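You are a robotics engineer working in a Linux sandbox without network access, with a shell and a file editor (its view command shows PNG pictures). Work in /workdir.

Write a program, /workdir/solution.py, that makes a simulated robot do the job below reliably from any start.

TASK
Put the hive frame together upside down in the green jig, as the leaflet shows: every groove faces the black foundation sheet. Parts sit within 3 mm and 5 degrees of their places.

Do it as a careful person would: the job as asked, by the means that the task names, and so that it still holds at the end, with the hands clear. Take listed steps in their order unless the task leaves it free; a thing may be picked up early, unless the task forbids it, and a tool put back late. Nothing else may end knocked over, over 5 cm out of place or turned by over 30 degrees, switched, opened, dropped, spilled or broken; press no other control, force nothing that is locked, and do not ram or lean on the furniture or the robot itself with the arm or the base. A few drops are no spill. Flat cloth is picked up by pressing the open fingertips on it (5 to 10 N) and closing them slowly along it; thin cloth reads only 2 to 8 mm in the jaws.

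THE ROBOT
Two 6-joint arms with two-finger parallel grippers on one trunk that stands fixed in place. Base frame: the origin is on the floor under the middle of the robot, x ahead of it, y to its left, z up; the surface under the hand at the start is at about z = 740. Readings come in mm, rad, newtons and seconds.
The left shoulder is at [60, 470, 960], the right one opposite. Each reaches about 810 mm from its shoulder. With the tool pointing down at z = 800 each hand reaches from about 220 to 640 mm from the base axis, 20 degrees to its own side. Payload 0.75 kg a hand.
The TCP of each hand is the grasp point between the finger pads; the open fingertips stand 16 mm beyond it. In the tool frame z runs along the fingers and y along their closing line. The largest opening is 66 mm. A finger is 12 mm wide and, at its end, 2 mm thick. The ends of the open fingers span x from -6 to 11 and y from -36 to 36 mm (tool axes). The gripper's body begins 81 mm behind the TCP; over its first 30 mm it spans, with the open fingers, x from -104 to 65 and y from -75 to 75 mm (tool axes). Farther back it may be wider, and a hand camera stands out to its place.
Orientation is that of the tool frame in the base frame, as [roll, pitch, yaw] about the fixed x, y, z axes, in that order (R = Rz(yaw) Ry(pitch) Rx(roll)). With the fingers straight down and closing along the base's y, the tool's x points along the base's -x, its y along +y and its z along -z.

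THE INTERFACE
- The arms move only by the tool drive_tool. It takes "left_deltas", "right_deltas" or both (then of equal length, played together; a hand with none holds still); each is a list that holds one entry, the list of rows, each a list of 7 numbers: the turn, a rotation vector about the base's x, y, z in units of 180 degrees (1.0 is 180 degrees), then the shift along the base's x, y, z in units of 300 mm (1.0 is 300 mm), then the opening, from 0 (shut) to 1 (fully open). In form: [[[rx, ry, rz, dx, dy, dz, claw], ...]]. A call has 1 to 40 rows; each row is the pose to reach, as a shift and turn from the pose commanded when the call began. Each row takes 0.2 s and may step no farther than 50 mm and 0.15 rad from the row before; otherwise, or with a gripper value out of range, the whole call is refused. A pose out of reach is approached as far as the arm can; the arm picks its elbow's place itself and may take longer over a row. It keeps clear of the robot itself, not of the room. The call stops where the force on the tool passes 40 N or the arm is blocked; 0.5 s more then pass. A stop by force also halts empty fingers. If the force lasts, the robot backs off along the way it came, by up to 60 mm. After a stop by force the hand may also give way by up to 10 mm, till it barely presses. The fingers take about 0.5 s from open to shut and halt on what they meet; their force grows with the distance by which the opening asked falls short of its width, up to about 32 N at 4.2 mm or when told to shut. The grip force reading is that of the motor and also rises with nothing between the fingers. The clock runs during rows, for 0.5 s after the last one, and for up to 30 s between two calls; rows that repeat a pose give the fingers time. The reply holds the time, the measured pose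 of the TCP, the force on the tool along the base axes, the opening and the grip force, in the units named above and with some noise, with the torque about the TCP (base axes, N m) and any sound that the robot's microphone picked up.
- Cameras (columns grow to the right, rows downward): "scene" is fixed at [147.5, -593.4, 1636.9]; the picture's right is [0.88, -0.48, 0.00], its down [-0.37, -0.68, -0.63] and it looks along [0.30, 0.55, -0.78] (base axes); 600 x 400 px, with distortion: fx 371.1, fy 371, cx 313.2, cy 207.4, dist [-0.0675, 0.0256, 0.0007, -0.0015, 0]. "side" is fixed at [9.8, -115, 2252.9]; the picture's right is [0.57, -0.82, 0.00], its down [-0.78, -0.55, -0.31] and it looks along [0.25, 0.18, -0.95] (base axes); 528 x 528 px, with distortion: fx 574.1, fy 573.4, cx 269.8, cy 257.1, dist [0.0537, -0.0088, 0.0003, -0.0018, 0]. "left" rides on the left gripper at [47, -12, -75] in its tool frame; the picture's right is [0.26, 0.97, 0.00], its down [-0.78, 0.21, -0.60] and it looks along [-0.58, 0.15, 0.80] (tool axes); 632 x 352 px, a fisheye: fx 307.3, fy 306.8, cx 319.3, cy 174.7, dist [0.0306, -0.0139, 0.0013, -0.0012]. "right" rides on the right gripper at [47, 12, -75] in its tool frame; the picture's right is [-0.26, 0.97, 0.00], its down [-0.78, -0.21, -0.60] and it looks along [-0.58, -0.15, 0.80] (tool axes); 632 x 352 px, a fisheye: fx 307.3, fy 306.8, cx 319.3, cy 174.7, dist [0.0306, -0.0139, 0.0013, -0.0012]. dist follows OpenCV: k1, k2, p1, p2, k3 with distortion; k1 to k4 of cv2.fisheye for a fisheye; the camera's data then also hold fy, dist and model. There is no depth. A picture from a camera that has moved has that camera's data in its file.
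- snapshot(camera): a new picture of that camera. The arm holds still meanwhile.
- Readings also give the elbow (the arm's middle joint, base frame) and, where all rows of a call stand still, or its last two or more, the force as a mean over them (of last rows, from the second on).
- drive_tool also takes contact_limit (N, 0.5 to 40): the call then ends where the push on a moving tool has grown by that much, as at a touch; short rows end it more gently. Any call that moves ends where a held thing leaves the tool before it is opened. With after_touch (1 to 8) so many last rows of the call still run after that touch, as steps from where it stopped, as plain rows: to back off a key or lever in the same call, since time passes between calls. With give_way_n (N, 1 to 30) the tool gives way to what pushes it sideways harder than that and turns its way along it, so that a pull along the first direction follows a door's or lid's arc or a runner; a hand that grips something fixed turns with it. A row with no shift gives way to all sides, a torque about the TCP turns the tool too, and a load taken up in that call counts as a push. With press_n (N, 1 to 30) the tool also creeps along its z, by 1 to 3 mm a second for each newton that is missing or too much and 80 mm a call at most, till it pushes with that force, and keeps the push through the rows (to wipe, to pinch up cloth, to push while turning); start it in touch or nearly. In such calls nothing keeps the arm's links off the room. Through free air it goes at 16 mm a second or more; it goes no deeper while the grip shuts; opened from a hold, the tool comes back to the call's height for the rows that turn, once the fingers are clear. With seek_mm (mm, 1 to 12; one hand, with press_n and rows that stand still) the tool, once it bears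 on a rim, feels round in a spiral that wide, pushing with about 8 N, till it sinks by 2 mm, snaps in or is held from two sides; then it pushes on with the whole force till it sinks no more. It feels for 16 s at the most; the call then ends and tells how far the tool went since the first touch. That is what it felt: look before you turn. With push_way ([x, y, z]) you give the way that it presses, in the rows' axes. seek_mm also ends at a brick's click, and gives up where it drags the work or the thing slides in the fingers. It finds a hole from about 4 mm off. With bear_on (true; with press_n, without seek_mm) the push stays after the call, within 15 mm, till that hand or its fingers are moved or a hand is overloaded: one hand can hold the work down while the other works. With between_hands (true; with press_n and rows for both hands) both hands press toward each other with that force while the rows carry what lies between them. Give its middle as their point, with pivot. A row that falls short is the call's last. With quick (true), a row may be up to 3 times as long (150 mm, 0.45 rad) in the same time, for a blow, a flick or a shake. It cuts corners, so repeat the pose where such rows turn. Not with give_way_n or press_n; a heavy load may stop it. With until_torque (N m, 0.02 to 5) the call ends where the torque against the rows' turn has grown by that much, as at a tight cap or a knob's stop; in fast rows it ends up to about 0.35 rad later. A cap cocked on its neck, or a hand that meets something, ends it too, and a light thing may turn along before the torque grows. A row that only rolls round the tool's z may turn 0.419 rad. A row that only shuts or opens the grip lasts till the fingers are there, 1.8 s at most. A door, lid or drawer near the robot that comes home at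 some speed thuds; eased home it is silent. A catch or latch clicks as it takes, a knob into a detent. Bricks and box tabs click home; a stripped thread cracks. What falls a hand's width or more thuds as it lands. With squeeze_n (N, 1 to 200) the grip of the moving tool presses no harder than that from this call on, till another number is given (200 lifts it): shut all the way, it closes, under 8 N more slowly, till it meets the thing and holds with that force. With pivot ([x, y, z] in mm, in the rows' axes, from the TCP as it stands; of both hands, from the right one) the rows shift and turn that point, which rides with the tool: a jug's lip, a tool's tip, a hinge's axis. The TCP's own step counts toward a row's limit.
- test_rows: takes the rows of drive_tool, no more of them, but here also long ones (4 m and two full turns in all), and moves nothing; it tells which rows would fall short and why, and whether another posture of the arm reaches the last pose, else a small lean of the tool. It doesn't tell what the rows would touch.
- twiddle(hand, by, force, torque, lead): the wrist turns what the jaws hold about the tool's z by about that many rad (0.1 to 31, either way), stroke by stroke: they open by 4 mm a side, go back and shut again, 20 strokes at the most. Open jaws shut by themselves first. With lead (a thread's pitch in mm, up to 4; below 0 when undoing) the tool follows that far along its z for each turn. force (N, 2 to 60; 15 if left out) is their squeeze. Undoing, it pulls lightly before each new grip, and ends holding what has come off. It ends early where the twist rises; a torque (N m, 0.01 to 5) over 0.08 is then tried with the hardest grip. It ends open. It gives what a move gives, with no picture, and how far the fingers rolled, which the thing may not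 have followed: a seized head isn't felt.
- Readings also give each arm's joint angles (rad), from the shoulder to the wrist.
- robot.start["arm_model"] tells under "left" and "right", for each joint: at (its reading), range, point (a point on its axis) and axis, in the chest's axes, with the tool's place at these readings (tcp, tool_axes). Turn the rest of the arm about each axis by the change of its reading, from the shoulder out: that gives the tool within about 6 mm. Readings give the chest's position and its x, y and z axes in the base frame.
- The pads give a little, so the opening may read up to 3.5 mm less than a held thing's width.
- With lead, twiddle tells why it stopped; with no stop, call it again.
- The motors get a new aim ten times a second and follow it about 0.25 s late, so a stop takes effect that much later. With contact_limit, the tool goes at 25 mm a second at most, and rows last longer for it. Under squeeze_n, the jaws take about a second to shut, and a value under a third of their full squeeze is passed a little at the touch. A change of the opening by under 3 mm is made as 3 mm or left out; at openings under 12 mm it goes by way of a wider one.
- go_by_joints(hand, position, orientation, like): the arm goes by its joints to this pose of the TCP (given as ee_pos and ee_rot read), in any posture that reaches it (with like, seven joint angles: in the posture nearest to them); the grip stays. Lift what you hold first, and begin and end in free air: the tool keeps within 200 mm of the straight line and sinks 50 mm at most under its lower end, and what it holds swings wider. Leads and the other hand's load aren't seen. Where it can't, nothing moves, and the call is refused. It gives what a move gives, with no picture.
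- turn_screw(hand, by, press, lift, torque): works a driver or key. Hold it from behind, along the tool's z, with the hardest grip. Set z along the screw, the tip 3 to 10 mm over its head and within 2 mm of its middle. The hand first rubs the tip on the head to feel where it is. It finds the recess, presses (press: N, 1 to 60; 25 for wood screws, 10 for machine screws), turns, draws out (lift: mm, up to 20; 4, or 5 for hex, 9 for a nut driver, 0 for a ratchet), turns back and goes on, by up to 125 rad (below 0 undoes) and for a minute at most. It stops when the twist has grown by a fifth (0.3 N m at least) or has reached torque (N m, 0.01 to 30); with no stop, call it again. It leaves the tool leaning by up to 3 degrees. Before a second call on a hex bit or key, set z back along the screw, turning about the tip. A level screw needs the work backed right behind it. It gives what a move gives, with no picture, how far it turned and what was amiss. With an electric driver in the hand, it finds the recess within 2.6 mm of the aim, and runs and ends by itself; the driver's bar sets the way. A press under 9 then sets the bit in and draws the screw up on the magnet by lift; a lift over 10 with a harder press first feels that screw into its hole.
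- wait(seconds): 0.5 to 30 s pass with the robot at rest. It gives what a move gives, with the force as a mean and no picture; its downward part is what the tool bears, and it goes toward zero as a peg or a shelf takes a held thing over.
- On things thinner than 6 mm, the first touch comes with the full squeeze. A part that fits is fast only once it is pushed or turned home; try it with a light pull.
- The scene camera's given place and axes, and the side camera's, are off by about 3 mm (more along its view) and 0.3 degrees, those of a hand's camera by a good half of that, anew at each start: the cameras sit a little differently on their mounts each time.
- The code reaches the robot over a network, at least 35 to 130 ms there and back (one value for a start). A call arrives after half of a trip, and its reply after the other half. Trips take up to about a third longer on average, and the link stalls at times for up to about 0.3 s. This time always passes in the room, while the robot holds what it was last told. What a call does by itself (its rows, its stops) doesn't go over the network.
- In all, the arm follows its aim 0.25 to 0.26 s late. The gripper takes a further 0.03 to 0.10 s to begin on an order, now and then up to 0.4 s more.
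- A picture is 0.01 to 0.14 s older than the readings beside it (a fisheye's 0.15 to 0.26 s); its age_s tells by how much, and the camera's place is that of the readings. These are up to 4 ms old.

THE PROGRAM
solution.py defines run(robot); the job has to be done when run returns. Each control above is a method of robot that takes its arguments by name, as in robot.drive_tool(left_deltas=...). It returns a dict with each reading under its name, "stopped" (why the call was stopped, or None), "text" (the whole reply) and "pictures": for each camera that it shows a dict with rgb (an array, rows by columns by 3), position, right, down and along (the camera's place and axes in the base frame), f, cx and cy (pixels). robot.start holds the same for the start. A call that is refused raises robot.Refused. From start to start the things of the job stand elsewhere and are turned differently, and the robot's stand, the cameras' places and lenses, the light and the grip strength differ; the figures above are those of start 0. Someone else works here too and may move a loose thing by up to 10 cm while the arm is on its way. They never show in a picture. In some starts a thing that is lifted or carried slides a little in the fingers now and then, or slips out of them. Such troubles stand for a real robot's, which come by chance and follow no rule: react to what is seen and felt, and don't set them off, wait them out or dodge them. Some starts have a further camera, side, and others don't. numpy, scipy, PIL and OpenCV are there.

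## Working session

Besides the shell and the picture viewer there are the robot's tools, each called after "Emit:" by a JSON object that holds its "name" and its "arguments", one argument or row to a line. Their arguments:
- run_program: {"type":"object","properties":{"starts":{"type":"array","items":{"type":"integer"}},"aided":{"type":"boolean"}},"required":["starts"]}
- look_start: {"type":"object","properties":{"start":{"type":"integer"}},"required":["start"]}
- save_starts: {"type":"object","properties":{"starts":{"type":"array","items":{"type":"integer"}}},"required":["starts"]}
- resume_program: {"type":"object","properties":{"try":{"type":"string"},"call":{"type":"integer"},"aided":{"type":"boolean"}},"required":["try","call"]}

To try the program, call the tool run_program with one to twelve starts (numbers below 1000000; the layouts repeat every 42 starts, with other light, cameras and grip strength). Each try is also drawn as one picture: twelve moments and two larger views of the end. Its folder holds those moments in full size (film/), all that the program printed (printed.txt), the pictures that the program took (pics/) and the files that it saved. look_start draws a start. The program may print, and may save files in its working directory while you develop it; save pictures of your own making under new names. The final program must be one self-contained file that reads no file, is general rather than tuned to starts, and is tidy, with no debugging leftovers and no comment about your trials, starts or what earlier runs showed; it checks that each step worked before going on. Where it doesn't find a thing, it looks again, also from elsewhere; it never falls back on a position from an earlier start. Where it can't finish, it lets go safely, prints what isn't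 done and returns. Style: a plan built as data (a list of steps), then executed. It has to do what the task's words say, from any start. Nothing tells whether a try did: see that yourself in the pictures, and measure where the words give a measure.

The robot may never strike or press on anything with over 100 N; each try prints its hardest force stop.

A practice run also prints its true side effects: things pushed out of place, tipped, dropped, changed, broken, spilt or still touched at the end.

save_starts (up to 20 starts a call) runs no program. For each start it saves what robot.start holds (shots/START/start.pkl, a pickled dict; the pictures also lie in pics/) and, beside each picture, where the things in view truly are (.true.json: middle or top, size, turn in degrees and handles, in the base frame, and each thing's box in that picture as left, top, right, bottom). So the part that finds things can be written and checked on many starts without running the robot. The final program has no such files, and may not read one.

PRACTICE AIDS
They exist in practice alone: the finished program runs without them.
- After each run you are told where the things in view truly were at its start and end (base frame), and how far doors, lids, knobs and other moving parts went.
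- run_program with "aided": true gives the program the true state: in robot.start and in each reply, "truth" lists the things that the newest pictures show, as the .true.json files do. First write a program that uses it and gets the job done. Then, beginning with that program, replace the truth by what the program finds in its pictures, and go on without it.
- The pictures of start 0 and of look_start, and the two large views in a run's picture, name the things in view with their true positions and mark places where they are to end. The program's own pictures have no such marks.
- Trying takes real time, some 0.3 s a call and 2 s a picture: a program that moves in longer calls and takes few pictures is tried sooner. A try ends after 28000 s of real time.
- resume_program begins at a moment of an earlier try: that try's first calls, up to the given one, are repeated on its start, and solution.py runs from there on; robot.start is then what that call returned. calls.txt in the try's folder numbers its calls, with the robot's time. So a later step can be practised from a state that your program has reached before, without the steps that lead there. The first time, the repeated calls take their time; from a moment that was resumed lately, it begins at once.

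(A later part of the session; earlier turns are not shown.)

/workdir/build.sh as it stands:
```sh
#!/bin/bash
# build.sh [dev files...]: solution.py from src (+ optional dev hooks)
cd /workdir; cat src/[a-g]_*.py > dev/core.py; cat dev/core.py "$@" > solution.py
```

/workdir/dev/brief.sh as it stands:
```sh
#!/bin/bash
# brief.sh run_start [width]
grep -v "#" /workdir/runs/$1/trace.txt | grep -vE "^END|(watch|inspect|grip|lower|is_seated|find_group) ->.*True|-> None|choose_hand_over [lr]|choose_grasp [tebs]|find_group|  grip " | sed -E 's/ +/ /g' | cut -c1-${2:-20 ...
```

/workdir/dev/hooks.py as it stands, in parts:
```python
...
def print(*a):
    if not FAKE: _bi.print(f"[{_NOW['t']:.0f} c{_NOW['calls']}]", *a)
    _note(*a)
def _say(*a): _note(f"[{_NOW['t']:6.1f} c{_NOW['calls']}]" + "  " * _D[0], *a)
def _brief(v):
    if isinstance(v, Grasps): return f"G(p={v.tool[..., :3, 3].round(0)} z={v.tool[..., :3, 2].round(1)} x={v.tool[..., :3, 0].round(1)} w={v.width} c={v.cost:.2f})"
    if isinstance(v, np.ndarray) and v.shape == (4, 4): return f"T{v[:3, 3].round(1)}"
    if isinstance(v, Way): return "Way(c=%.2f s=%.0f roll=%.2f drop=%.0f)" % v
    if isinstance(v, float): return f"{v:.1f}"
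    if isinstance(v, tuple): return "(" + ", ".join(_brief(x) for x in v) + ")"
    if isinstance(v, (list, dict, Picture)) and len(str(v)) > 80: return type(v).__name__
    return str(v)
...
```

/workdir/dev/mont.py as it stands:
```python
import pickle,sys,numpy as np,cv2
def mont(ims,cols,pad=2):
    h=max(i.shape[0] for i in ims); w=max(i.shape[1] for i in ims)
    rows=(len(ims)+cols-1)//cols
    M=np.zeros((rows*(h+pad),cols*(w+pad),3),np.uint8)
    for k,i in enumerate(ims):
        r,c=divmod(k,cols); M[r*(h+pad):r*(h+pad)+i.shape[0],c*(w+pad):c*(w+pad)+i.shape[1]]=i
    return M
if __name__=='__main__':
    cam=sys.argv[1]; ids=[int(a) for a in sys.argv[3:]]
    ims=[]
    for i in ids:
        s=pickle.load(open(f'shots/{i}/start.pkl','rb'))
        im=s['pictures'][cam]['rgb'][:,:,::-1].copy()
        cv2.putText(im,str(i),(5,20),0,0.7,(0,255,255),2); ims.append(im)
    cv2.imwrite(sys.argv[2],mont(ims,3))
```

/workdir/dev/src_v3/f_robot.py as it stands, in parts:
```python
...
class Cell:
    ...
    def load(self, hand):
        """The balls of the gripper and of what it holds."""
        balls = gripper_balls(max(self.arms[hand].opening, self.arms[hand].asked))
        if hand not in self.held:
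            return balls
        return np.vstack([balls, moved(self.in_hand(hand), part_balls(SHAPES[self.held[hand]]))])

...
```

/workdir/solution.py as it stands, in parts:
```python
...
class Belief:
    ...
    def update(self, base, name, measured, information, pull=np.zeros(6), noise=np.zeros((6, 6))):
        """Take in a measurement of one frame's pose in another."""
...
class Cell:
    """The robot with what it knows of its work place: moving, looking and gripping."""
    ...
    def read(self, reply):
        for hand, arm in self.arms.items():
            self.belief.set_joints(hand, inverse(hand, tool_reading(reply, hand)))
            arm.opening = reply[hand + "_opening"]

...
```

View /workdir/runs/020_start11/film.png

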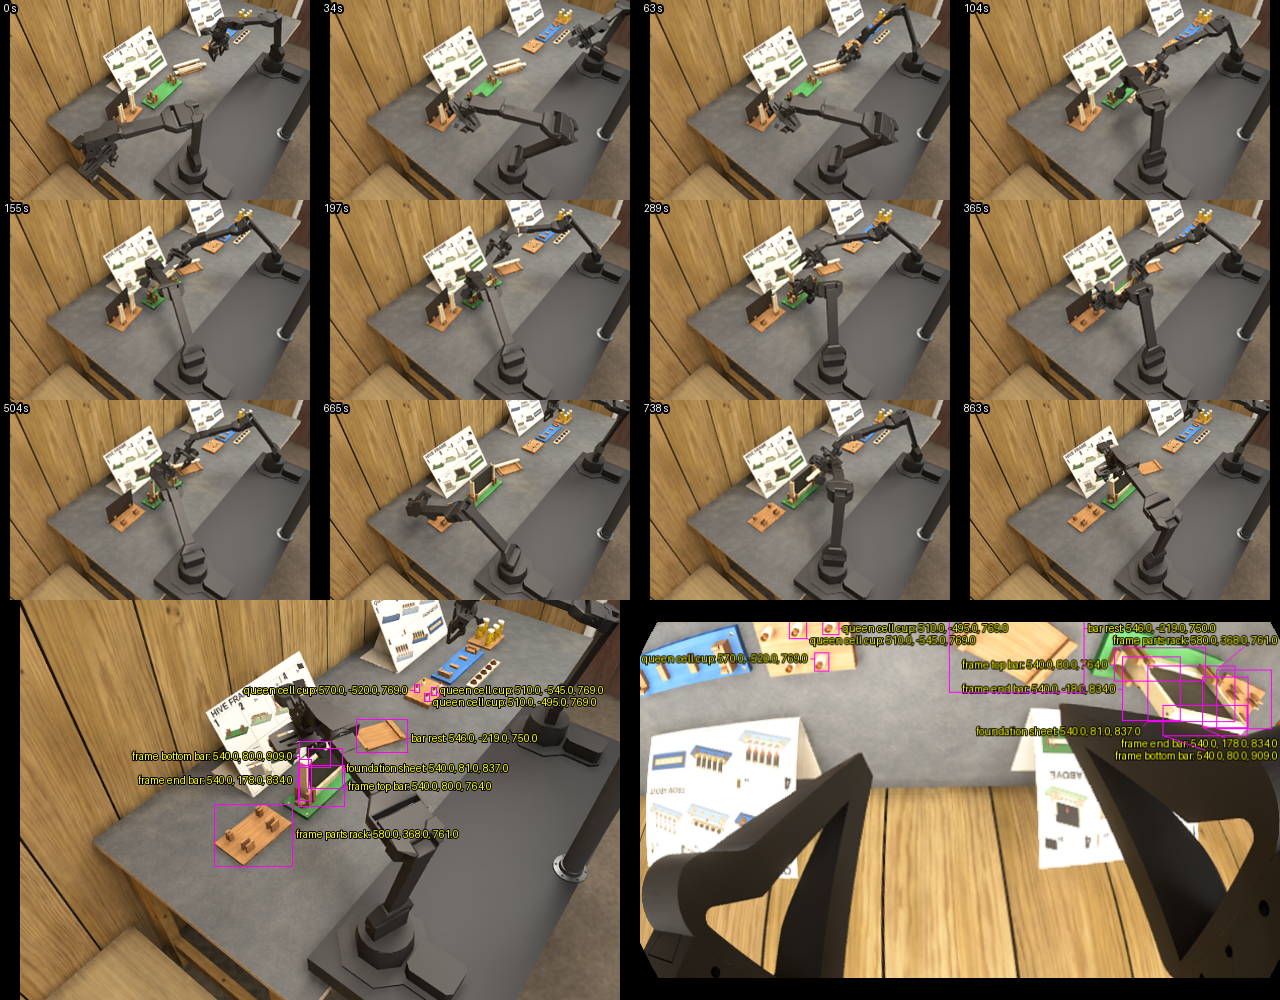

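```bash
cd /workdir; sort -k4 -n /tmp/free.log | tail -1; grep -h "END peak" runs/020_*/trace.txt; dev/brief.sh 020_start11 230 | awk '/locate sheet/{f=1} f' | head -70
```

```text
13:10:36 Mem: 3984 2411 1454 13 350 1573
END peak MB 387 cpu 83
END peak MB 443 cpu 80
END peak MB 381 cpu 73
END peak MB 360 cpu 73
END peak MB 384 cpu 77
END peak MB 385 cpu 73
END peak MB 385 cpu 92
END peak MB 385 cpu 72
END peak MB 362 cpu 96
END peak MB 360 cpu 68
[ 531.1 c243] locate sheet
[ 531.1 c243] inspect left sheet
[ 541.6 c246] choose_grasp -> (left, G(p=[-28. -0. 133.] z=[ 0.8 0. -0.6] x=[0.6 0. 0.8] w=3.0 c=0.57)) (5.0s cpu)
[ 541.6 c246] close_in left sheet G(p=[-28. -0. 133.] z=[ 0.8 0. -0.6] x=[0.6 0. 0.8] w=3.0 c=0.57) 0.0
[ 569.5 c259] creep left True q3 1.03 turn [0.1 0. 0.1] (-0.7 35.0 27) (-0.4 29.1 25) (-0.8 24.4 19) (-0.6 19.4 16) (0.1 15.1 13) (0.1 10.7 10) (-1.0 6.5 6) (-0.0 2.5 4) (1.3 -0.2 3) (-1.1 -0.3 -4)
[ 573.5 c262] put left sheet Way(c=0.48 s=3 roll=0.00 drop=12)
[ 578.4 c264] watch right sheet 0.5 4
[ 601.5 c272] lower left sheet Way(c=0.12 s=0 roll=0.00 drop=0)
[ 603.5 c273] creep left True q3 0.89 turn [0.6 0.2 0. ] (-0.6 1.1 -2)
[ 630.5 c289] ** drive_tool ['left_deltas'] ['stopped in row 7 (left hand): the held thing left the tool; the commanded pose is now the measured one'] stopped in row 7 (left hand): the held thing left the tool; the commanded pose 
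Trying to slide in the sheet: the sheet left the left hand.
[ 630.5 c289] locate sheet
[ 630.5 c289] rediscover sheet
[ 630.5 c289] park right
[ 665.0 c302] inspect left sheet
[ 672.4 c304] seated? sheet True [ 1.5 0.9 -0.7] 1.9 deg
[ 672.4 c304] seated? sheet True [ 1.5 0.9 -0.7] 1.9 deg
[ 672.4 c304] locate bottom bar
[ 672.4 c304] inspect right bottom bar
[ 678.6 c306] choose_grasp -> (right, G(p=[35. -0. 11.] z=[-0.6 0. -0.8] x=[-0.8 0. 0.6] w=25.2 c=0.28)) (3.0s cpu)
[ 678.6 c306] close_in right bottom bar G(p=[35. -0. 11.] z=[-0.6 0. -0.8] x=[-0.8 0. 0.6] w=25.2 c=0.28) 0.0
[ 715.9 c320] creep right True q3 1.67 turn [ 0.1 -0.1 0.2] (-15.8 -27.8 39) (-14.4 -25.1 35) (-12.0 -22.1 32) (-9.6 -20.2 27) (-10.1 -16.9 22) (-6.8 -14.1 18) (-5.8 -10.4 13) (-3.5 -6.2 9) (-1.8 -2.9 5) (0.1 -0.8 0)
[ 719.4 c323] choose_hand_over -> (G(p=[-32. -0. 6.] z=[ 0.8 0. -0.6] x=[0.6 0. 0.8] w=25.2 c=0.13), T[464.7 28.3 918.4]) (1.5s cpu)
[ 719.4 c323] hand_over right bottom bar G(p=[-32. -0. 6.] z=[ 0.8 0. -0.6] x=[0.6 0. 0.8] w=25.2 c=0.13) T[464.7 28.3 918.4]
[ 719.4 c323] park left
[ 729.7 c325] inspect left bottom bar
[ 737.8 c327] close_in left bottom bar G(p=[-32. -0. 6.] z=[ 0.8 0. -0.6] x=[0.6 0. 0.8] w=25.2 c=0.13)
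[ 768.9 c340] creep left True q3 1.68 turn [-0.2 -0. -0.3] (-9.6 34.0 26) (-8.4 30.6 22) (-7.5 25.9 19) (-5.8 21.4 15) (-4.0 17.1 12) (-2.8 12.7 9) (-2.7 8.3 6) (-1.4 3.1 2) (-0.3 -0.2 0)
[ 770.5 c341] let_go right 24.5
[ 774.5 c343] put left bottom bar Way(c=0.00 s=1 roll=0.00 drop=0)
[ 780.7 c345] watch right bottom bar 0.5 4
[ 799.6 c354] lower left bottom bar Way(c=0.00 s=0 roll=0.00 drop=0)
[ 811.2 c360] creep left True q3 1.24 turn [ 0. -0.2 -0. ] (0.0 -0.4 22) (-0.3 0.1 17) (-0.1 0.4 11) (0.2 0.5 5) (1.1 -0.4 2) (-0.1 0.1 -1)
[ 820.8 c367] creep left True q3 1.26 turn [-0.3 -0.1 0.1] (-0.2 0.2 14) (0.3 -0.2 9) (0.2 0.2 2) (0.2 -1.1 2) (0.6 0.2 0)
[ 820.8 c368] watch right bottom bar 1.0 2
[ 829.9 c372] height bottom bar
[ 829.9 c372] height -> -0.5 (0.0s cpu)
[ 829.9 c372] height bottom bar
[ 829.9 c372] height -> -0.5 (0.0s cpu)
[ 829.9 c372] let_go left 24.5
[ 834.1 c375] watch right bottom bar 0.5 3
[ 850.3 c381] seated? bottom bar True [ 0.2 -0.2 -0.3] 0.2 deg
[ 850.3 c381] seated? top bar True [-0.2 0.4 0.9] 1.4 deg
[ 850.3 c381] seated? end bar A True [ 0.4 0.7 -0. ] 1.0 deg
[ 850.3 c381] seated? end bar B True [-0.1 -0.1 0.3] 0.3 deg
[ 850.3 c381] seated? bottom bar True [ 0.2 -0.2 -0.3] 0.2 deg
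[ 850.3 c381] park left
[ 855.5 c382] park right
The frame is together.
```

```bash
cd /workdir && echo == 10; dev/brief.sh 020_start10 170 | awk '/locate bottom bar/{f=1} f' | head -40; echo == 30; dev/brief.sh 020_start30 170 | head -28; echo ...; dev/brief.sh 020_start30 170 | awk '/locate end bar B/{f=1} f' | head -32; grep -c GROOVE runs/020_*/trace.txt; grep -h GROOVE runs/020_*/trace.txt
```

```text
== 10
[ 657.6 c312] locate bottom bar
[ 657.6 c312] inspect right bottom bar
[ 663.4 c315] choose_grasp -> (right, G(p=[35. -0. 11.] z=[-0.6 0. -0.8] x=[-0.8 0. 0.6] w=25.2 c=0.28)) (3.6s cpu)
[ 663.4 c315] close_in right bottom bar G(p=[35. -0. 11.] z=[-0.6 0. -0.8] x=[-0.8 0. 0.6] w=25.2 c=0.28) 0.0
[ 687.7 c327] creep right True q3 1.62 turn [-0.2 0. 0.2] (3.5 -27.4 35) (2.4 -24.4 29) (2.0 -21.4 24) (1.4 -17.1 20) (1.8 -13.2 16) (0.8 -10.7 12) (1.4 -7.0 8) (-0.5 -2.
[ 691.9 c329] ** drive_tool ['right_deltas'] ['stopped in row 8 (right hand): the held thing left the tool; the commanded pose is now the measured one'] stopped in row 8 
Trying to set the bottom bar on top: the bottom bar left the right hand.
[ 691.9 c329] locate bottom bar
[ 691.9 c329] rediscover bottom bar
[ 691.9 c329] park left
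[ 709.8 c340] inspect right bottom bar
[ 729.0 c346] choose_grasp -> (right, G(p=[35. -0. 11.] z=[-0.6 0. -0.8] x=[-0.8 0. 0.6] w=25.2 c=0.28)) (3.3s cpu)
[ 729.0 c346] close_in right bottom bar G(p=[35. -0. 11.] z=[-0.6 0. -0.8] x=[-0.8 0. 0.6] w=25.2 c=0.28) 0.0
[ 756.8 c359] creep right True q3 1.68 turn [-0.1 -0.2 0. ] (2.3 -28.3 35) (2.2 -25.4 30) (1.8 -21.4 25) (0.3 -17.8 20) (0.4 -12.9 16) (0.5 -9.7 11) (0.4 -5.4 7) (-0.5 -2
[ 760.6 c362] put right bottom bar Way(c=0.16 s=1 roll=0.00 drop=0)
[ 766.4 c364] watch left bottom bar 0.5 4
[ 789.5 c372] lower right bottom bar Way(c=0.16 s=0 roll=0.00 drop=0)
[ 797.0 c376] creep right True q3 0.84 turn [ 0.1 -0.2 -0.1] (-0.4 -1.1 14) (-0.9 -0.8 9) (2.1 1.1 7) (0.4 0.4 -0)
[ 808.0 c384] creep right True q3 0.88 turn [ 0. -0.3 -0.1] (1.3 -0.2 16) (0.3 -0.6 9) (-0.2 0.3 3) (0.1 0.6 3) (-0.2 0.1 2) (0.2 -0.2 0)
[ 808.0 c385] watch left bottom bar 1.0 2
[ 816.2 c388] height bottom bar
[ 816.2 c388] height -> -1.2 (0.0s cpu)
[ 816.2 c388] height bottom bar
[ 816.2 c388] height -> -1.2 (0.0s cpu)
[ 816.2 c388] let_go right 24.5
[ 820.6 c391] watch left bottom bar 0.5 3
[ 844.9 c398] seated? bottom bar True [ 0.2 0.4 -0.3] 0.5 deg
[ 844.9 c398] seated? top bar True [-0.7 0. 0.4] 0.5 deg
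[ 844.9 c398] seated? end bar A True [ 0.2 -0. -0.1] 0.3 deg
[ 844.9 c398] seated? end bar B True [ 0.5 -0.6 -0.2] 0.8 deg
[ 844.9 c398] seated? bottom bar True [ 0.2 0.4 -0.3] 0.5 deg
[ 844.9 c398] park left
[ 852.2 c399] park right
The frame is together.
== 30
 [ -0.1 , -0.57, 0.81, -645.2 ],
 [ 0. , -0.82, -0.57, 1357.3 ],
 [ 0. , 0. , 0. , 1. ]])), (<<run_path>.Picture object at 0x7fed633db820>, array([[ 0.82, -0.56, 0.13, 273.4 ],
 [ -0.58, -0.8 , 0.18, -54.5 ],
 [ -0. , -0.22, -0.97, 1770.9 ],
 [ 0. , 0. , 0. , 1. ]])), (<<run_path>.Picture object at 0x7fed62721550>, array([[ -0.12, -0.98, 0.17, 357.4 ],
 [ -0.99, 0.12, -0.02, 159.6 ],
 [ -0.01, -0.17, -0.99, 1116.1 ],
 [ 0. , 0. , 0. , 1. ]])), (<<run_path>.Picture object at 0x7fed62421810>, array([[ 0.94, -0.29, 0.16, 460.6 ],
 [ -0.3 , -0.95, 0.06, 9. ],
 [ 0.14, -0.11, -0.98, 1170.7 ],
 [ 0. , 0. , 0. , 1. ]]))])
[ 30.0 c20] locate top bar
[ 30.0 c20] inspect right top bar
[ 37.8 c22] choose_grasp -> (right, G(p=[36. -0. 17.] z=[-0.8 0. -0.6] x=[-0.6 0. 0.8] w=27.0 c=0.47)) (5.3s cpu)
[ 37.8 c22] close_in right top bar G(p=[36. -0. 17.] z=[-0.8 0. -0.6] x=[-0.6 0. 0.8] w=27.0 c=0.47) 0.0
[ 65.7 c35] creep right True q3 2.20 turn [-0.1 0.1 -0. ] (-12.7 -31.3 29) (-11.8 -26.8 24) (-9.8 -22.0 21) (-7.8 -19.5 16) (-5.7 -14.4 12) (-4.4 -9.7 9) (-2.2 -6.0 5) (-
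[ 69.5 c37] ** drive_tool ['right_deltas'] ['stopped in row 6 (right hand): the held thing left the tool; the commanded pose is now the measured one'] stopped in row 6 (r
Trying to lay in the top bar: the top bar left the right hand.
[ 69.5 c37] locate top bar
[ 69.5 c37] rediscover top bar
[ 69.5 c37] park left
[ 90.1 c48] inspect right top bar
[ 102.3 c52] choose_grasp -> (right, G(p=[32. -0. 13.] z=[-0.8 0. -0.6] x=[-0.6 0. 0.8] w=27.0 c=0.41)) (5.4s cpu)
[ 102.3 c52] close_in right top bar G(p=[32. -0. 13.] z=[-0.8 0. -0.6] x=[-0.6 0. 0.8] w=27.0 c=0.41) 0.0
[ 136.9 c65] creep right True q3 2.18 turn [0.1 0.1 0.3] (-14.1 -33.1 28) (-12.2 -27.6 25) (-10.7 -23.3 22) (-8.3 -18.1 17) (-5.2 -14.5 14) (-3.8 -10.3 10) (-1.8 -6.6 5) 
[ 140.7 c68] choose_hand_over -> (G(p=[-33. -0. 20.] z=[ 0.3 0. -0.9] x=[-0.9 0. -0.3] w=27.0 c=0.60), T[405.7 115.4 906.4]) (3.7s cpu)
[ 140.7 c68] hand_over right top bar G(p=[-33. -0. 20.] z=[ 0.3 0. -0.9] x=[-0.9 0. -0.3] w=27.0 c=0.60) T[405.7 115.4 906.4]
...
[ 373.4 c190] locate end bar B
[ 373.4 c190] inspect left end bar B
[ 379.3 c193] choose_grasp -> (left, G(p=[ -0. -2. 121.] z=[ 0. 0.9 -0.5] x=[ 0. -0.5 -0.9] w=28.4 c=0.07)) (0.8s cpu)
[ 379.3 c193] close_in left end bar B G(p=[ -0. -2. 121.] z=[ 0. 0.9 -0.5] x=[ 0. -0.5 -0.9] w=28.4 c=0.07) 0
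[ 402.6 c204] creep left True q3 2.02 turn [0.4 0.1 0.3] (-35.3 -9.4 20) (-30.1 -8.2 18) (-24.8 -6.8 14) (-18.8 -5.8 12) (-14.0 -3.5 8) (-9.5 -1.9 6) (-4.5 -0.8 3) (0.5 0
[ 406.6 c207] put left end bar B Way(c=0.12 s=0 roll=0.00 drop=0)
[ 406.6 c207] park right
[ 420.5 c210] watch right end bar B 0.5 4
Trying to stand the right end bar on it: the end bar B has slid too far in the left hand.
[ 434.9 c216] choose_hand_over -> (G(p=[-0. 8. 81.] z=[ 0. -1. -0.2] x=[ 0. 0.2 -1. ] w=28.4 c=0.33), T[384.1 -64.9 845.3]) (0.3s cpu)
[ 434.9 c216] hand_over left end bar B G(p=[-0. 8. 81.] z=[ 0. -1. -0.2] x=[ 0. 0.2 -1. ] w=28.4 c=0.33) T[384.1 -64.9 845.3]
[ 439.5 c217] inspect right end bar B
[ 443.6 c219] close_in right end bar B G(p=[-0. 8. 81.] z=[ 0. -1. -0.2] x=[ 0. 0.2 -1. ] w=28.4 c=0.33)
[ 469.5 c231] creep right True q3 1.45 turn [ 0.1 -0.2 0.2] (13.1 -40.2 9) (10.7 -34.3 11) (10.1 -29.2 7) (8.7 -24.0 6) (5.8 -18.8 5) (4.2 -13.3 4) (2.4 -8.3 2) (0.9 -1.8
[ 471.1 c232] let_go left 27.3
[ 475.3 c234] put right end bar B Way(c=0.22 s=0 roll=0.00 drop=0)
[ 475.3 c234] park left
[ 481.7 c237] watch left end bar B 0.5 4
[ 500.7 c244] lower right end bar B Way(c=0.27 s=0 roll=0.00 drop=0)
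[ 515.2 c251] creep right True q3 1.11 turn [ 0.2 -0.2 0. ] (0.6 0.4 22) (-0.4 0.3 16) (1.5 0.7 13) (-0.9 -0.2 8) (1.1 -0.5 2) (1.3 0.0 2) (-0.7 -0.0 -0)
[ 541.6 c266] creep right True q3 1.04 turn [ 0.1 -0.2 0.2] (-0.0 -0.9 59) (-0.5 0.8 55) (0.4 -0.1 50) (1.5 0.2 45) (-0.5 0.0 38) (0.2 0.5 31) (0.2 -0.0 25) (0.7 0.6 20) 
[ 541.6 c267] watch left end bar B 1.0 2
[ 549.4 c271] height end bar B
[ 549.4 c271] height -> 0.8 (0.0s cpu)
[ 549.4 c271] height end bar B
[ 549.4 c271] height -> 0.8 (0.0s cpu)
[ 549.4 c271] let_go right 27.7
[ 553.6 c274] watch left end bar B 0.5 3
[ 566.9 c280] seated? end bar B True [-0.1 0.5 0.4] 0.2 deg
[ 566.9 c280] locate sheet
[ 566.9 c280] inspect left sheet
[ 572.6 c282] choose_grasp -> (left, G(p=[-28. -0. 133.] z=[ 0.8 0. -0.6] x=[0.6 0. 0.8] w=3.0 c=0.57)) (5.2s cpu)
runs/020_start10/trace.txt:0
runs/020_start11/trace.txt:0
runs/020_start13/trace.txt:0
runs/020_start18/trace.txt:0
runs/020_start23/trace.txt:0
runs/020_start29/trace.txt:0
runs/020_start30/trace.txt:0
runs/020_start6/trace.txt:0
runs/020_start8/trace.txt:0
runs/020_start9/trace.txt:0
```

```bash
cd /workdir && echo == 8; awk '/put (left|right) sheet/{f=1} f' runs/020_start8/trace.txt | grep -vE "jig:|top bar:" | sed -E 's/ +/ /g' | cut -c1-200 | head -130
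```

```text
== 8
[ 509.2 c236] put left sheet Way(c=1.06 s=3 roll=0.00 drop=24)
[ 515.2 c238] watch right sheet 0.5 4
[ 526.3 c241] #68 right end bar A: True n53 m0.97 f1.00 s1 moved [-0. -0.5 -0. ] g12.0
[ 526.3 c241] #68 right end bar B: True n28 m0.67 f1.00 s0 | n28 m0.64 f1.00 s0 moved [-0.1 -0.2 0. ] g9.4
[ 526.3 c241] #68 right sheet: True n176 m0.92 f1.00 s1 moved [-6.3 -1.4 2. ] g1.0
[ 540.4 c244] #69 right end bar A: True n78 m0.85 f1.00 s1 moved [ 0.2 -0.2 0.1] g12.0
[ 540.4 c244] #69 right end bar B: True n65 m0.86 f0.99 s1 moved [-0. 0.2 -0.1] g9.4
[ 540.4 c244] #69 right sheet: True n169 m0.97 f1.00 s1 moved [-0.5 0.4 -0.3] g1.0
[ 547.6 c246] #70 right end bar A: True n90 m0.93 f1.00 s0 moved [-0. -0. 0.] g12.0
[ 547.6 c246] #70 right end bar B: True n91 m0.83 f1.00 s0 moved [-0.1 0.1 -0. ] g9.4
[ 547.6 c246] #70 right sheet: True n131 m0.99 f1.00 s0 moved [ 0.1 -0. 0.1] g1.0
[ 554.6 c248] #71 right end bar A: True n85 m0.81 f1.00 s0 moved [ 0.1 -0. 0.1] g12.0
[ 554.6 c248] #71 right end bar B: True n89 m0.90 f1.00 s1 moved [-0.1 0.1 0. ] g9.4
[ 554.6 c248] #71 right sheet: True n173 m0.90 f1.00 s1 moved [-0.2 0.2 -0. ] g1.0
[ 554.6 c248] watch -> True (5.0s cpu)
[ 554.6 c248] lower left sheet Way(c=1.02 s=0 roll=0.00 drop=24)
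[ 564.9 c253] creep left True q3 0.92 turn [ 0. -0.2 -0. ] (1.5 1.8 14) (-0.6 -0.3 10) (0.7 0.1 7) (0.1 -0.1 3) (-1.0 -0.1 -3)
[ 564.9 c255] #73 right end bar A: True n71 m0.85 f1.00 s0 moved [ 0. -0. 0.] g12.0
[ 564.9 c255] #73 right end bar B: True n86 m0.89 f1.00 s0 moved [ 0. -0. 0.1] g9.4
[ 564.9 c255] #73 right sheet: True n207 m0.83 f1.00 s2 moved [-0.2 0.6 0. ] g1.0
[ 617.0 c281] creep left True q3 1.14 turn [-0.6 -0.4 -0.1] (0.3 0.0 54) (-0.2 0.0 48) (-0.1 -0.0 42) (-0.5 -0.3 36) (-0.7 -0.3 29) (-0.4 -0.5 23) (-0.8 -1.0 18) (-0.4 -0.6 12) (-0.1 -0.9 8) (0.9 -1.4
[ 617.0 c282] #74 left end bar B: True n34 m0.68 f0.87 s0 | n40 m0.78 f0.89 s0 moved [ 0.1 -0.5 0.2] g9.4
[ 617.0 c282] watch right sheet 1.0 2
[ 629.7 c285] #75 right end bar A: True n75 m0.84 f0.94 s1 moved [-0.4 0.3 -0.3] g12.0
[ 629.7 c285] #75 right end bar B: True n48 m0.98 f1.00 s0 moved [0.4 0.3 0.3] g9.4
[ 629.7 c285] #75 right sheet: True n119 m0.38 f0.58 s2 | n119 m0.94 f0.98 s4 moved [ 1.3 -1.3 -1.5] g1.0
[ 633.5 c287] #76 right end bar A: True n94 m0.63 f0.90 s0 | n95 m0.70 f0.89 s0 moved [-0.7 -0.2 0.1] g12.0
[ 633.5 c287] #76 right end bar B: True n29 m0.84 f0.99 s0 moved [ 0. 0. -0.] g9.4
[ 633.5 c287] #76 right sheet: None n93 m0.41 f0.49 s2 | n115 m0.54 f0.60 s0 | n113 m0.55 f0.59 s0 | n114 m0.54 f0.60 s0 moved [0. 0. 0.] g1.0
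[ 633.5 c287] watch -> True (2.5s cpu)
[ 633.5 c287] height sheet
[ 633.5 c287] height -> 26.4 (0.0s cpu)
[ 633.5 c287] lower -> True (3.1s cpu)
[ 633.5 c287] height sheet
[ 633.5 c287] height -> 26.4 (0.0s cpu)
[ 633.5 c287] let_go left 2.5
[ 637.7 c290] #77 left end bar A: True n13 m0.93 f1.00 s0 moved [-0. 0.2 -0. ] g12.0
[ 637.7 c290] #77 left end bar B: None n87 m0.41 f0.53 s1 | n57 m0.04 f0.45 s1 moved [0. 0. 0.] g9.4
[ 637.7 c290] #77 left sheet: None n50 m0.09 f0.74 s5 moved [0. 0. 0.] g1.0
[ 637.7 c290] watch right sheet 0.5 3
[ 644.0 c292] #78 right end bar A: True n56 m0.89 f1.00 s0 moved [-0.2 0.2 0.1] g12.0
[ 644.0 c292] #78 right end bar B: True n116 m0.90 f1.00 s2 moved [ 0.4 -0.6 0.2] g9.4
[ 644.0 c292] #78 right sheet: True n101 m0.94 f0.99 s4 moved [ -7.3 16.2 -17.1] g1.0
[ 652.2 c294] #79 right end bar A: True n96 m0.91 f1.00 s1 moved [-0. 0.3 0.1] g12.0
[ 652.2 c294] #79 right end bar B: True n37 m0.91 f0.94 s1 moved [ 0. -0.3 0.2] g9.4
[ 652.2 c294] #79 right sheet: True n104 m0.89 f1.00 s1 moved [ 0.6 1.1 -0.4] g1.0
[ 657.3 c296] #80 right end bar A: True n89 m0.95 f1.00 s0 moved [0.1 0. 0.2] g12.0
[ 657.3 c296] #80 right end bar B: True n79 m0.95 f0.97 s1 moved [ 0.1 0. -0.3] g9.4
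[ 657.3 c296] #80 right sheet: None n141 m0.49 f0.57 s0 | n141 m0.48 f0.56 s1 | n143 m0.47 f0.55 s0 moved [0. 0. 0.] g1.0
[ 657.3 c296] watch -> True (3.4s cpu)
[ 657.3 c296] seated? sheet False [-0.9 -0.8 24.8] 1.3 deg
Trying to slide in the sheet: the sheet is not in its seat.
[ 657.3 c296] locate sheet
[ 657.3 c296] inspect left sheet
[ 661.9 c299] #81 left end bar A: True n32 m0.67 f1.00 s0 moved [ 0.1 -0.1 0.1] g12.0
[ 661.9 c299] #81 left end bar B: True n124 m0.84 f0.93 s1 moved [0. 0.1 0.1] g9.4
[ 661.9 c299] #81 left sheet: None n181 m0.52 f0.51 s1 moved [0. 0. 0.] g1.0
[ 664.4 c301] #82 left end bar A: True n52 m0.83 f0.95 s0 moved [-0.1 -0.2 0.1] g12.0
[ 664.4 c301] #82 left end bar B: True n95 m0.60 f0.80 s0 | n68 m0.78 f0.87 s0 moved [-0.4 0.2 -0.2] g9.4
[ 664.4 c301] #82 left sheet: True n151 m0.76 f0.73 s1 moved [-0.8 -0.2 -0.1] g1.0
[ 664.4 c301] inspect -> True (0.8s cpu)
[ 664.4 c301] seated? sheet False [-0.3 -0.6 24.4] 1.1 deg
[ 664.4 c301] choose_grasp sheet
[ 664.4 c301] choose_grasp -> (left, G(p=[ 47. -0. 129.] z=[-0.9 0. -0.5] x=[-0.5 0. 0.9] w=3.0 c=0.59)) (4.9s cpu)
[ 664.4 c301] close_in left sheet G(p=[ 47. -0. 129.] z=[-0.9 0. -0.5] x=[-0.5 0. 0.9] w=3.0 c=0.59) 0.0
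[ 664.4 c301] park right
[ 677.9 c304] #83 left end bar A: True n62 m0.75 f1.00 s1 moved [ 0.2 -0.1 0.1] g12.0
[ 677.9 c304] #83 left end bar B: True n50 m0.67 f0.70 s0 | n29 m0.48 f0.86 s0 moved [ 0.3 -0.2 0.3] g9.4
[ 677.9 c304] #83 left sheet: None n116 m0.49 f0.49 s1 moved [0. 0. 0.] g1.0
[ 697.3 c314] creep left True q3 1.12 turn [-0.2 -0.1 0. ] (-0.4 39.0 24) (0.4 33.9 22) (-0.3 29.0 17) (0.4 24.4 14) (0.2 20.0 11) (0.2 15.2 9) (-0.2 9.0 5) (0.1 3.7 2) (0.5 -0.1 0)
[ 697.3 c314] grip left sheet 3.0 0.0
[ 698.9 c315] grip -> True (0.0s cpu)
[ 703.5 c317] choose_hand_over left sheet 1.1
[ 703.5 c317] choose_hand_over -> None (0.0s cpu)
[ 703.5 c317] put left sheet Way(c=1.08 s=0 roll=0.00 drop=24)
[ 705.1 c319] watch right sheet 0.5 4
[ 714.0 c321] #86 right end bar A: True n22 m0.96 f1.00 s0 moved [0.2 0.2 0.1] g12.0
[ 714.0 c321] #86 right end bar B: True n62 m0.79 f1.00 s1 moved [-1.2 -1.5 -0.3] g9.4
[ 714.0 c321] #86 right sheet: True n146 m0.95 f1.00 s0 moved [-0.5 0.1 0.5] g1.0
[ 723.0 c323] #87 right end bar A: True n90 m0.97 f0.99 s0 moved [ 0. -0. 0.] g12.0
[ 723.0 c323] #87 right end bar B: True n80 m0.91 f1.00 s6 moved [-0.7 0.8 0.1] g9.4
[ 723.0 c323] #87 right sheet: True n136 m1.00 f1.00 s1 moved [ 0.4 -0.5 0.1] g1.0
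[ 729.3 c325] #88 right end bar A: True n84 m0.83 f1.00 s0 moved [ 0. 0. -0.] g12.0
[ 729.3 c325] #88 right end bar B: True n14 m0.86 f1.00 s0 moved [ 0. -0. 0.] g9.4
[ 729.3 c325] #88 right sheet: True n95 m0.98 f1.00 s1 moved [-0. 0.3 -0.2] g1.0
[ 739.3 c327] #89 right end bar A: True n101 m0.91 f1.00 s1 moved [-0.1 0.2 0.1] g12.0
[ 739.3 c327] #89 right end bar B: True n71 m0.92 f1.00 s1 moved [ 0.1 -0. 0.1] g9.4
[ 739.3 c327] #89 right sheet: True n148 m0.99 f1.00 s1 moved [ 0.2 0. -0. ] g1.0
[ 739.3 c327] watch -> True (4.7s cpu)
[ 739.3 c327] lower left sheet Way(c=1.04 s=0 roll=0.00 drop=24)
[ 750.0 c333] creep left True q3 0.87 turn [ 0. -0.1 0. ] (-0.0 0.9 18) (0.2 0.8 13) (1.0 0.2 9) (-0.7 -0.6 2) (1.2 -0.8 2) (-0.5 0.2 -2)
[ 750.0 c334] #90 left end bar B: True n15 m0.89 f1.00 s0 moved [-0.3 0.1 0. ] g9.4
[ 750.0 c335] #91 right end bar A: True n98 m0.85 f1.00 s0 moved [-0. -0. -0.] g12.0
[ 750.0 c335] #91 right end bar B: True n68 m0.87 f0.99 s0 moved [-0. -0. 0.] g9.4
[ 750.0 c335] #91 right sheet: True n161 m0.95 f1.00 s1 moved [-0.4 0.1 0.2] g1.0
[ 800.0 c359] creep left True q3 1.11 turn [-0.3 -0.3 -0.5] (-0.9 -0.1 67) (-0.5 -0.2 60) (-0.5 -0.4 56) (0.2 -0.7 51) (-0.3 -0.7 46) (-0.3 -0.6 40) (-0.2 -1.0 34) (-0.7 -1.0 27) (-0.4 -1.0 22) (-0.7 
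[ 800.0 c360] #92 left end bar B: True n41 m0.43 f0.61 s0 | n26 m0.62 f0.80 s0 moved [-0. -0.1 0. ] g9.4
[ 800.0 c360] watch right sheet 1.0 2
[ 805.5 c362] #93 right end bar A: True n103 m0.92 f0.97 s1 moved [-0.3 -0. 0.1] g12.0
[ 805.5 c362] #93 right end bar B: True n86 m0.79 f1.00 s0 moved [-0.3 -0.1 -0.4] g9.4
[ 805.5 c362] #93 right sheet: True n84 m0.66 f0.95 s6 | n127 m0.93 f1.00 s3 moved [-0.4 -4.1 0.7] g1.0
[ 812.3 c364] #94 right end bar A: True n80 m0.93 f0.94 s1 moved [ 0.1 -0.2 0.1] g12.0
[ 812.3 c364] #94 right end bar B: True n66 m0.91 f1.00 s1 moved [ 0. 0.1 -0. ] g9.4
[ 812.3 c364] #94 right sheet: True n60 m0.75 f0.92 s0 moved [ 0.1 -0.2 0.1] g1.0
[ 812.3 c364] watch -> True (2.2s cpu)
[ 812.3 c364] height sheet
[ 812.3 c364] height -> 19.4 (0.0s cpu)
[ 812.3 c364] lower -> True (2.8s cpu)
[ 812.3 c364] height sheet
[ 812.3 c364] height -> 19.4 (0.0s cpu)
[ 812.3 c364] let_go left 2.5
[ 816.5 c367] #95 left end bar B: True n57 m0.45 f0.53 s0 | n28 m0.65 f0.88 s0 moved [-0.2 -0.8 0.3] g9.4
[ 816.5 c367] #95 left sheet: None n59 m0.30 f1.00 s5 moved [0. 0. 0.] g1.0
[ 816.5 c367] watch right sheet 0.5 3
[ 828.9 c370] #96 right end bar A: True n129 m0.59 f0.82 s0 | n88 m0.83 f0.95 s0 moved [-0.3 -0.1 0.3] g12.0
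[ 828.9 c370] #96 right end bar B: True n104 m0.93 f1.00 s1 moved [-0.4 -1.5 1.4] g9.4
[ 828.9 c370] #96 right sheet: True n30 m0.82 f0.82 s0 moved [0.1 0.1 0.4] g1.0
[ 834.9 c372] #97 right end bar A: True n116 m0.94 f0.99 s0 moved [-0.4 0.6 0.2] g12.0
[ 834.9 c372] #97 right end bar B: True n94 m0.99 f1.00 s0 moved [-0.2 0.4 -0.1] g9.4
[ 834.9 c372] #97 right sheet: True n42 m0.98 f1.00 s0 moved [-0.1 0.2 -0.2] g1.0
[ 840.9 c374] #98 right end bar A: True n152 m0.93 f1.00 s1 moved [ 0.1 -0.2 0.1] g12.0
[ 840.9 c374] #98 right end bar B: True n111 m0.88 f1.00 s1 moved [0.2 0. 0.1] g9.4
[ 840.9 c374] #98 right sheet: None n91 m0.60 f0.68 s0 moved [0. 0. 0.] g1.0
[ 840.9 c374] watch -> True (3.6s cpu)
[ 840.9 c374] seated? sheet True [-0.2 -0. -0.3] 0.3 deg
[ 840.9 c374] locate bottom bar
[ 840.9 c374] inspect right bottom bar
[ 844.8 c376] #99 right bottom bar: True n184 m1.00 f1.00 s1 moved [-0.4 1. -0.2] g3.0
[ 844.8 c376] #99 right rest: True n147 m0.92 f0.99 s0 moved [-0.3 0.2 -0.1] g1.0
[ 844.8 c376] inspect -> True (0.5s cpu)
```

```bash
cd /workdir && python3 dev/ov.py 20_8 f.png 1.5 2 76 77 78 80 81 83
```

```text
(no output)
```

View /workdir/view/f.png

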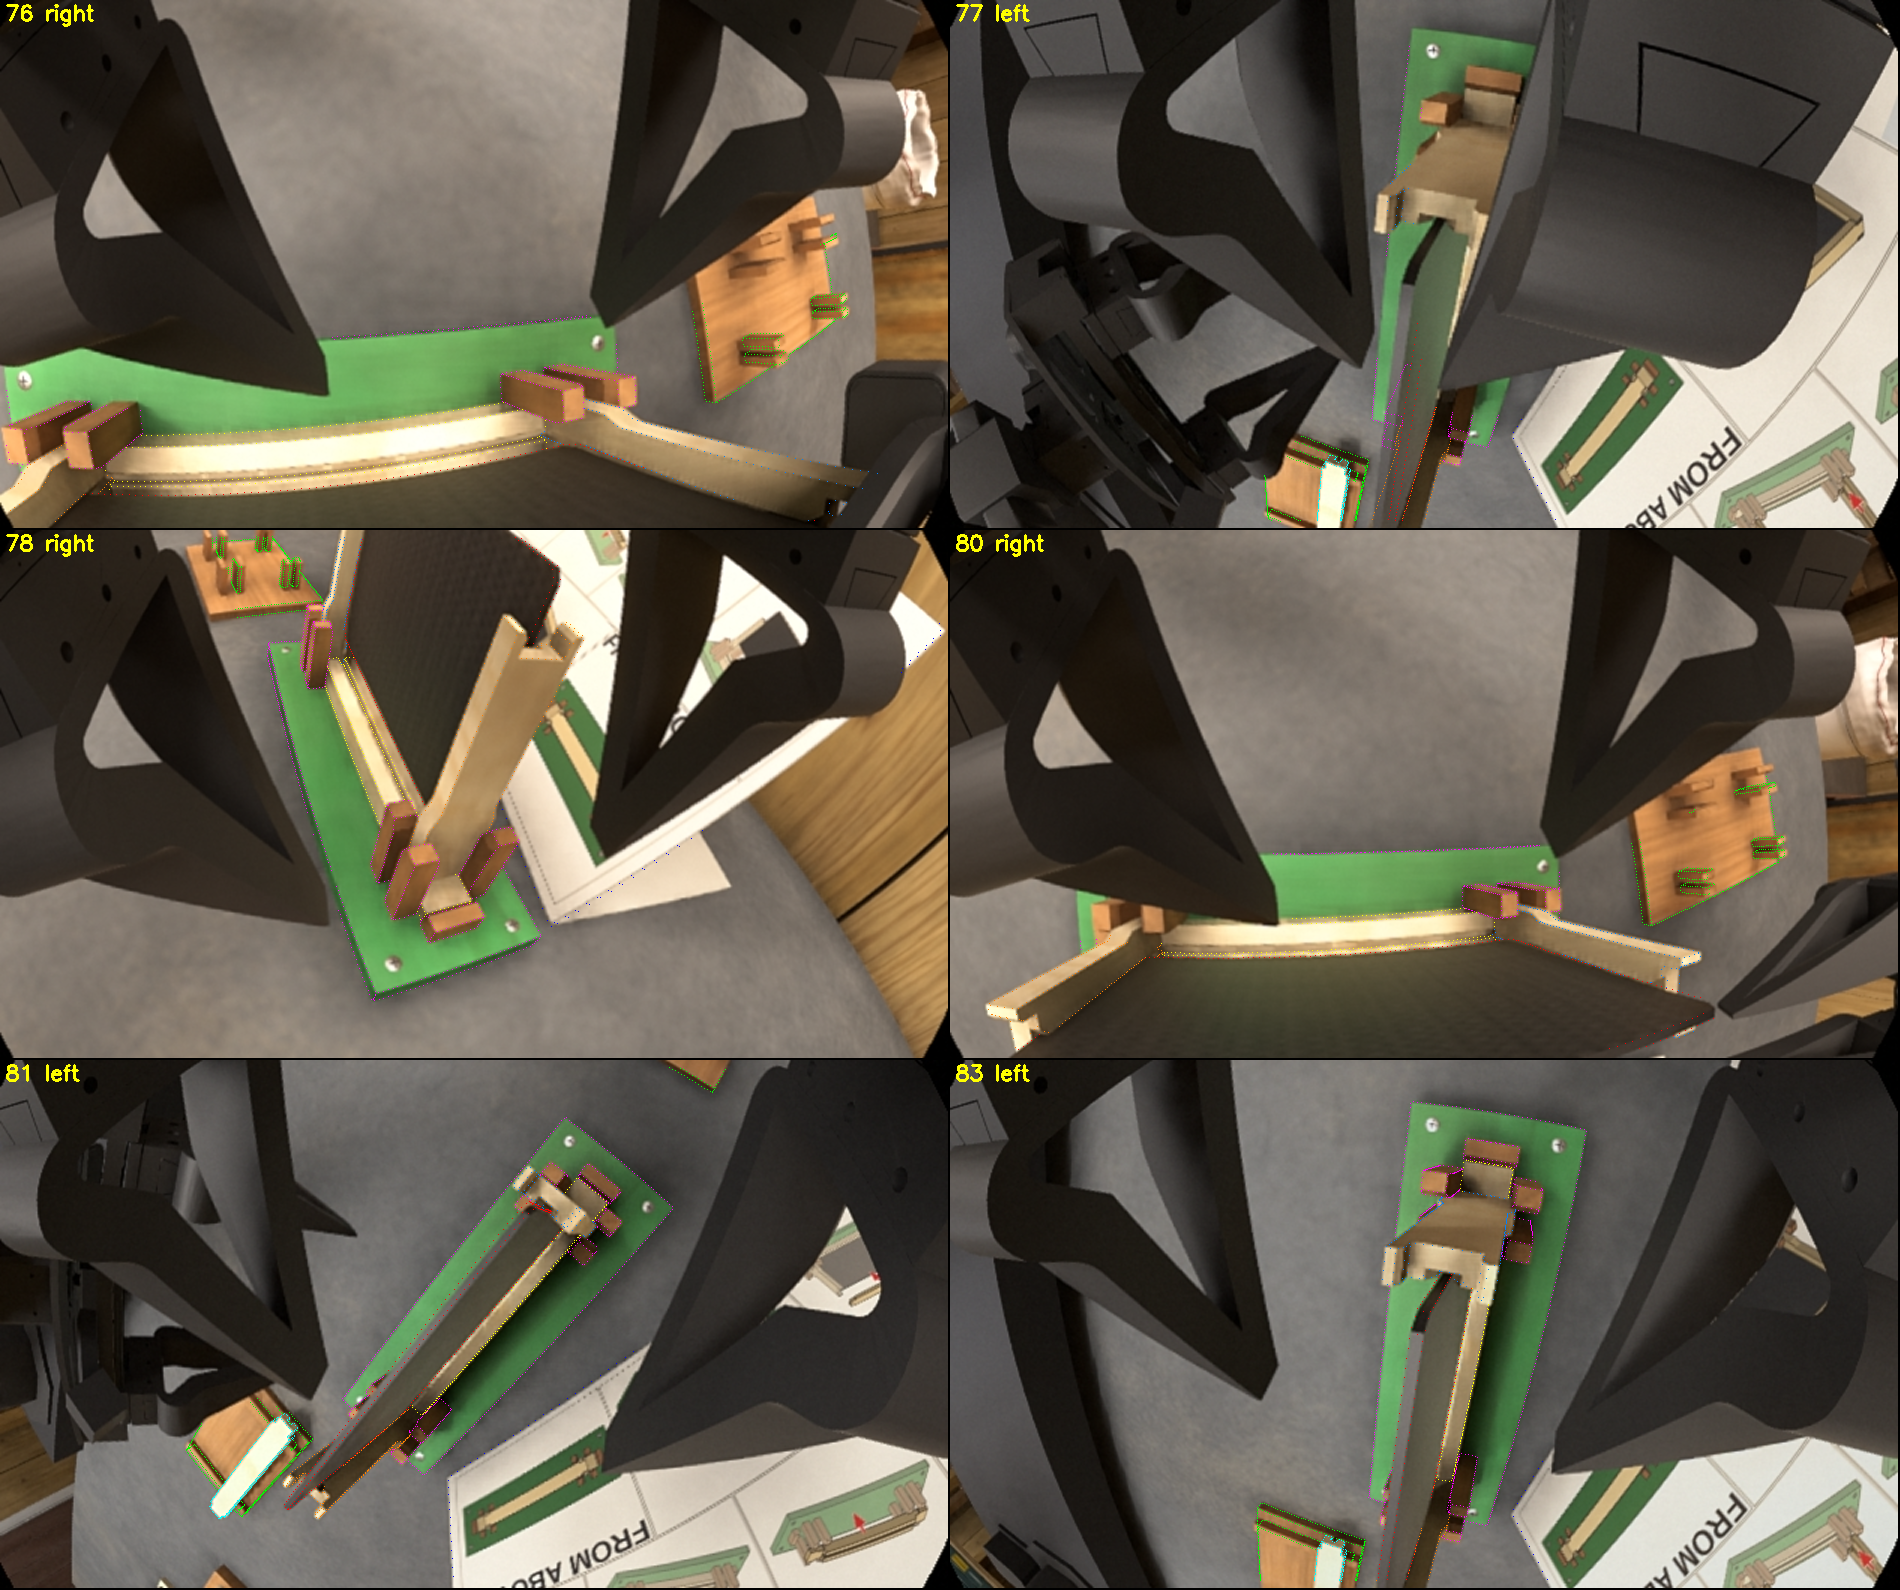

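```bash
cd /workdir && python3 - <<'EOF'
import pickle,numpy as np
for run,c0,c1,h in (('020_start11',259,290,'left'),('020_start10',327,330,'right'),('020_start30',35,38,'right')):
    M=pickle.load(open(f'runs/{run}/mov.pkl','rb'))
    print(run)
    for m in M:
        if c0<=m['call']<=c1 and 'read' in m and h+'_deltas' in m['args']:
            r=m['read'];print('  ',m['call'],r['t'],len(m['args'][h+'_deltas'][0]),r[h+'_ee_pos'],r[h+'_opening'],r[h+'_finger_force'],r[h+'_wrist_force'],r['stopped'] and r['stopped'][:30], [l for l in r['text'].split('\n') if 'sound' in l or 'heard' in l])
EOF
grep -h "heard\|sound\|thud" runs/0*/trace.txt | cut -c1-200 | head
```

```text
020_start11
   259 569.5 5 [615.6, 406.7, 883.4] 17.9 0.1 [4.0, 0.5, 1.9] None []
   260 571.1 4 [615.5, 406.7, 883.6] 1.9 32.8 [-16.2, -3.8, 1.6] None []
   261 573.5 9 [614.4, 406.9, 931.4] 1.9 32.9 [0.5, -0.9, -7.9] None []
   263 578.4 20 [541.0, 106.2, 1086.1] 1.9 33.2 [3.6, -0.8, 4.9] None []
   273 603.5 5 [542.7, 106.3, 1076.3] 1.9 33.2 [20.6, -9.8, 4.7] None []
   276 605.7 6 [543.2, 106.5, 1067.1] 1.9 33.3 [17.6, -5.2, 2.0] None []
   277 607.5 6 [544.2, 106.2, 1061.1] 1.9 33.4 [19.8, -8.2, 3.1] None []
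   278 609.3 6 [543.8, 106.2, 1055.7] 1.9 33.4 [19.7, -7.8, 1.9] None []
   279 611.1 6 [544.4, 106.1, 1050.4] 1.9 32.9 [19.5, -7.5, 2.2] None []
   280 612.9 6 [543.9, 106.2, 1044.2] 1.9 32.9 [19.2, -8.0, 2.2] None []
   281 614.7 6 [544.1, 106.3, 1037.3] 1.9 32.5 [17.6, -7.2, 1.2] None []
   282 616.5 6 [543.6, 106.4, 1030.5] 1.9 33.3 [13.8, -5.9, 1.5] None []
   283 618.3 6 [544.0, 106.6, 1027.1] 1.9 33.0 [7.3, -3.0, 3.2] None []
   284 620.1 6 [543.7, 106.5, 1021.5] 1.9 33.1 [4.9, -1.3, 2.6] None []
   285 621.9 6 [543.4, 107.1, 1016.1] 1.9 33.3 [5.0, -2.3, 3.4] None []
   286 623.9 7 [543.6, 107.3, 1012.1] 1.9 33.1 [1.6, -1.8, 4.5] None []
   287 625.9 7 [544.1, 107.3, 1007.0] 1.9 32.4 [2.1, -1.2, 2.7] None []
   288 627.9 7 [543.9, 107.8, 1000.3] 1.9 33.0 [0.4, -0.2, 4.5] None []
   289 630.5 7 [543.9, 107.6, 995.3] 0.0 26.0 [1.8, -1.1, 0.1] stopped in row 7 (left hand):  []
020_start10
   327 687.7 5 [495.8, -320.3, 764.9] 39.9 0.2 [-8.6, -2.0, 4.0] None []
   328 689.3 4 [496.3, -319.9, 764.9] 23.8 31.5 [-9.3, -0.2, 3.7] None []
   329 691.9 8 [496.0, -320.2, 804.5] 0.0 23.9 [-2.2, -1.0, 1.5] stopped in row 8 (right hand): []
020_start30
   35 65.7 4 [400.4, -173.8, 776.1] 42.1 0.0 [-1.0, -1.9, 5.3] None []
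   36 67.3 4 [400.2, -173.3, 776.1] 26.2 32.9 [-3.8, -2.3, 2.1] None []
   37 69.5 8 [399.9, -173.0, 809.2] 0.0 24.6 [-0.9, -0.6, -1.7] stopped in row 6 (right hand): []
```

```bash
cd /workdir && cat > dev/drops.py <<'EOF'

# ===== development only: let parts fall on purpose, to practise the recovery =====
DROP_PARTS = DROP_PARTS if "DROP_PARTS" in globals() else {"top bar": 0.4, "end bar A": 0.75, "end bar B": 0.75, "bottom bar": 0.7}
_DR = {}
_order = Cell.order
def _order2(self, control, **k):
    if not _DR:
        g = np.random.default_rng(int(abs(sum(self.robot.start["left_ee_pos"]) * 1000)) + DROP_SEED)
        _DR.update(plan={p: int(g.choice([4, 7, 10, 14, 18, 24, 30]) + g.integers(3)) for p, c in DROP_PARTS.items() if g.random() < c})
        _say("DROP plan", _DR["plan"])
    if control == "drive_tool":
        key, = k; hand = key.split("_")[0]; part = self.held.get(hand)
        if part in _DR["plan"]:
            rows = k[key][0]; n = _DR["plan"][part]
            if n >= len(rows): _DR["plan"][part] -= len(rows)
            else:
                del _DR["plan"][part]
                w = (self.arms[hand].opening + 14) / 66
                rows = rows[:n] + [rows[n][:6] + [w]] * 4 + [rows[n]] * 4
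                r = _order(self, control, **{key: [rows[-40:]]}); r["stopped"] = "dropped on purpose"
                print("DROPPED", part, hand, r[hand + "_ee_pos"], r[hand + "_opening"])
                return r
    return _order(self, control, **k)
Cell.order = _order2
EOF
echo 'DROP_SEED = 0' > dev/dropcfg.py
sed -i 's/if isinstance(v, (list, dict, Picture)) and len(str(v)) > 80/if len(str(v)) > 80/' dev/hooks.py
./build.sh dev/hooks.py dev/dropcfg.py dev/drops.py; python3 -c "import ast;ast.parse(open('solution.py').read())"
```

```text
(no output)
```

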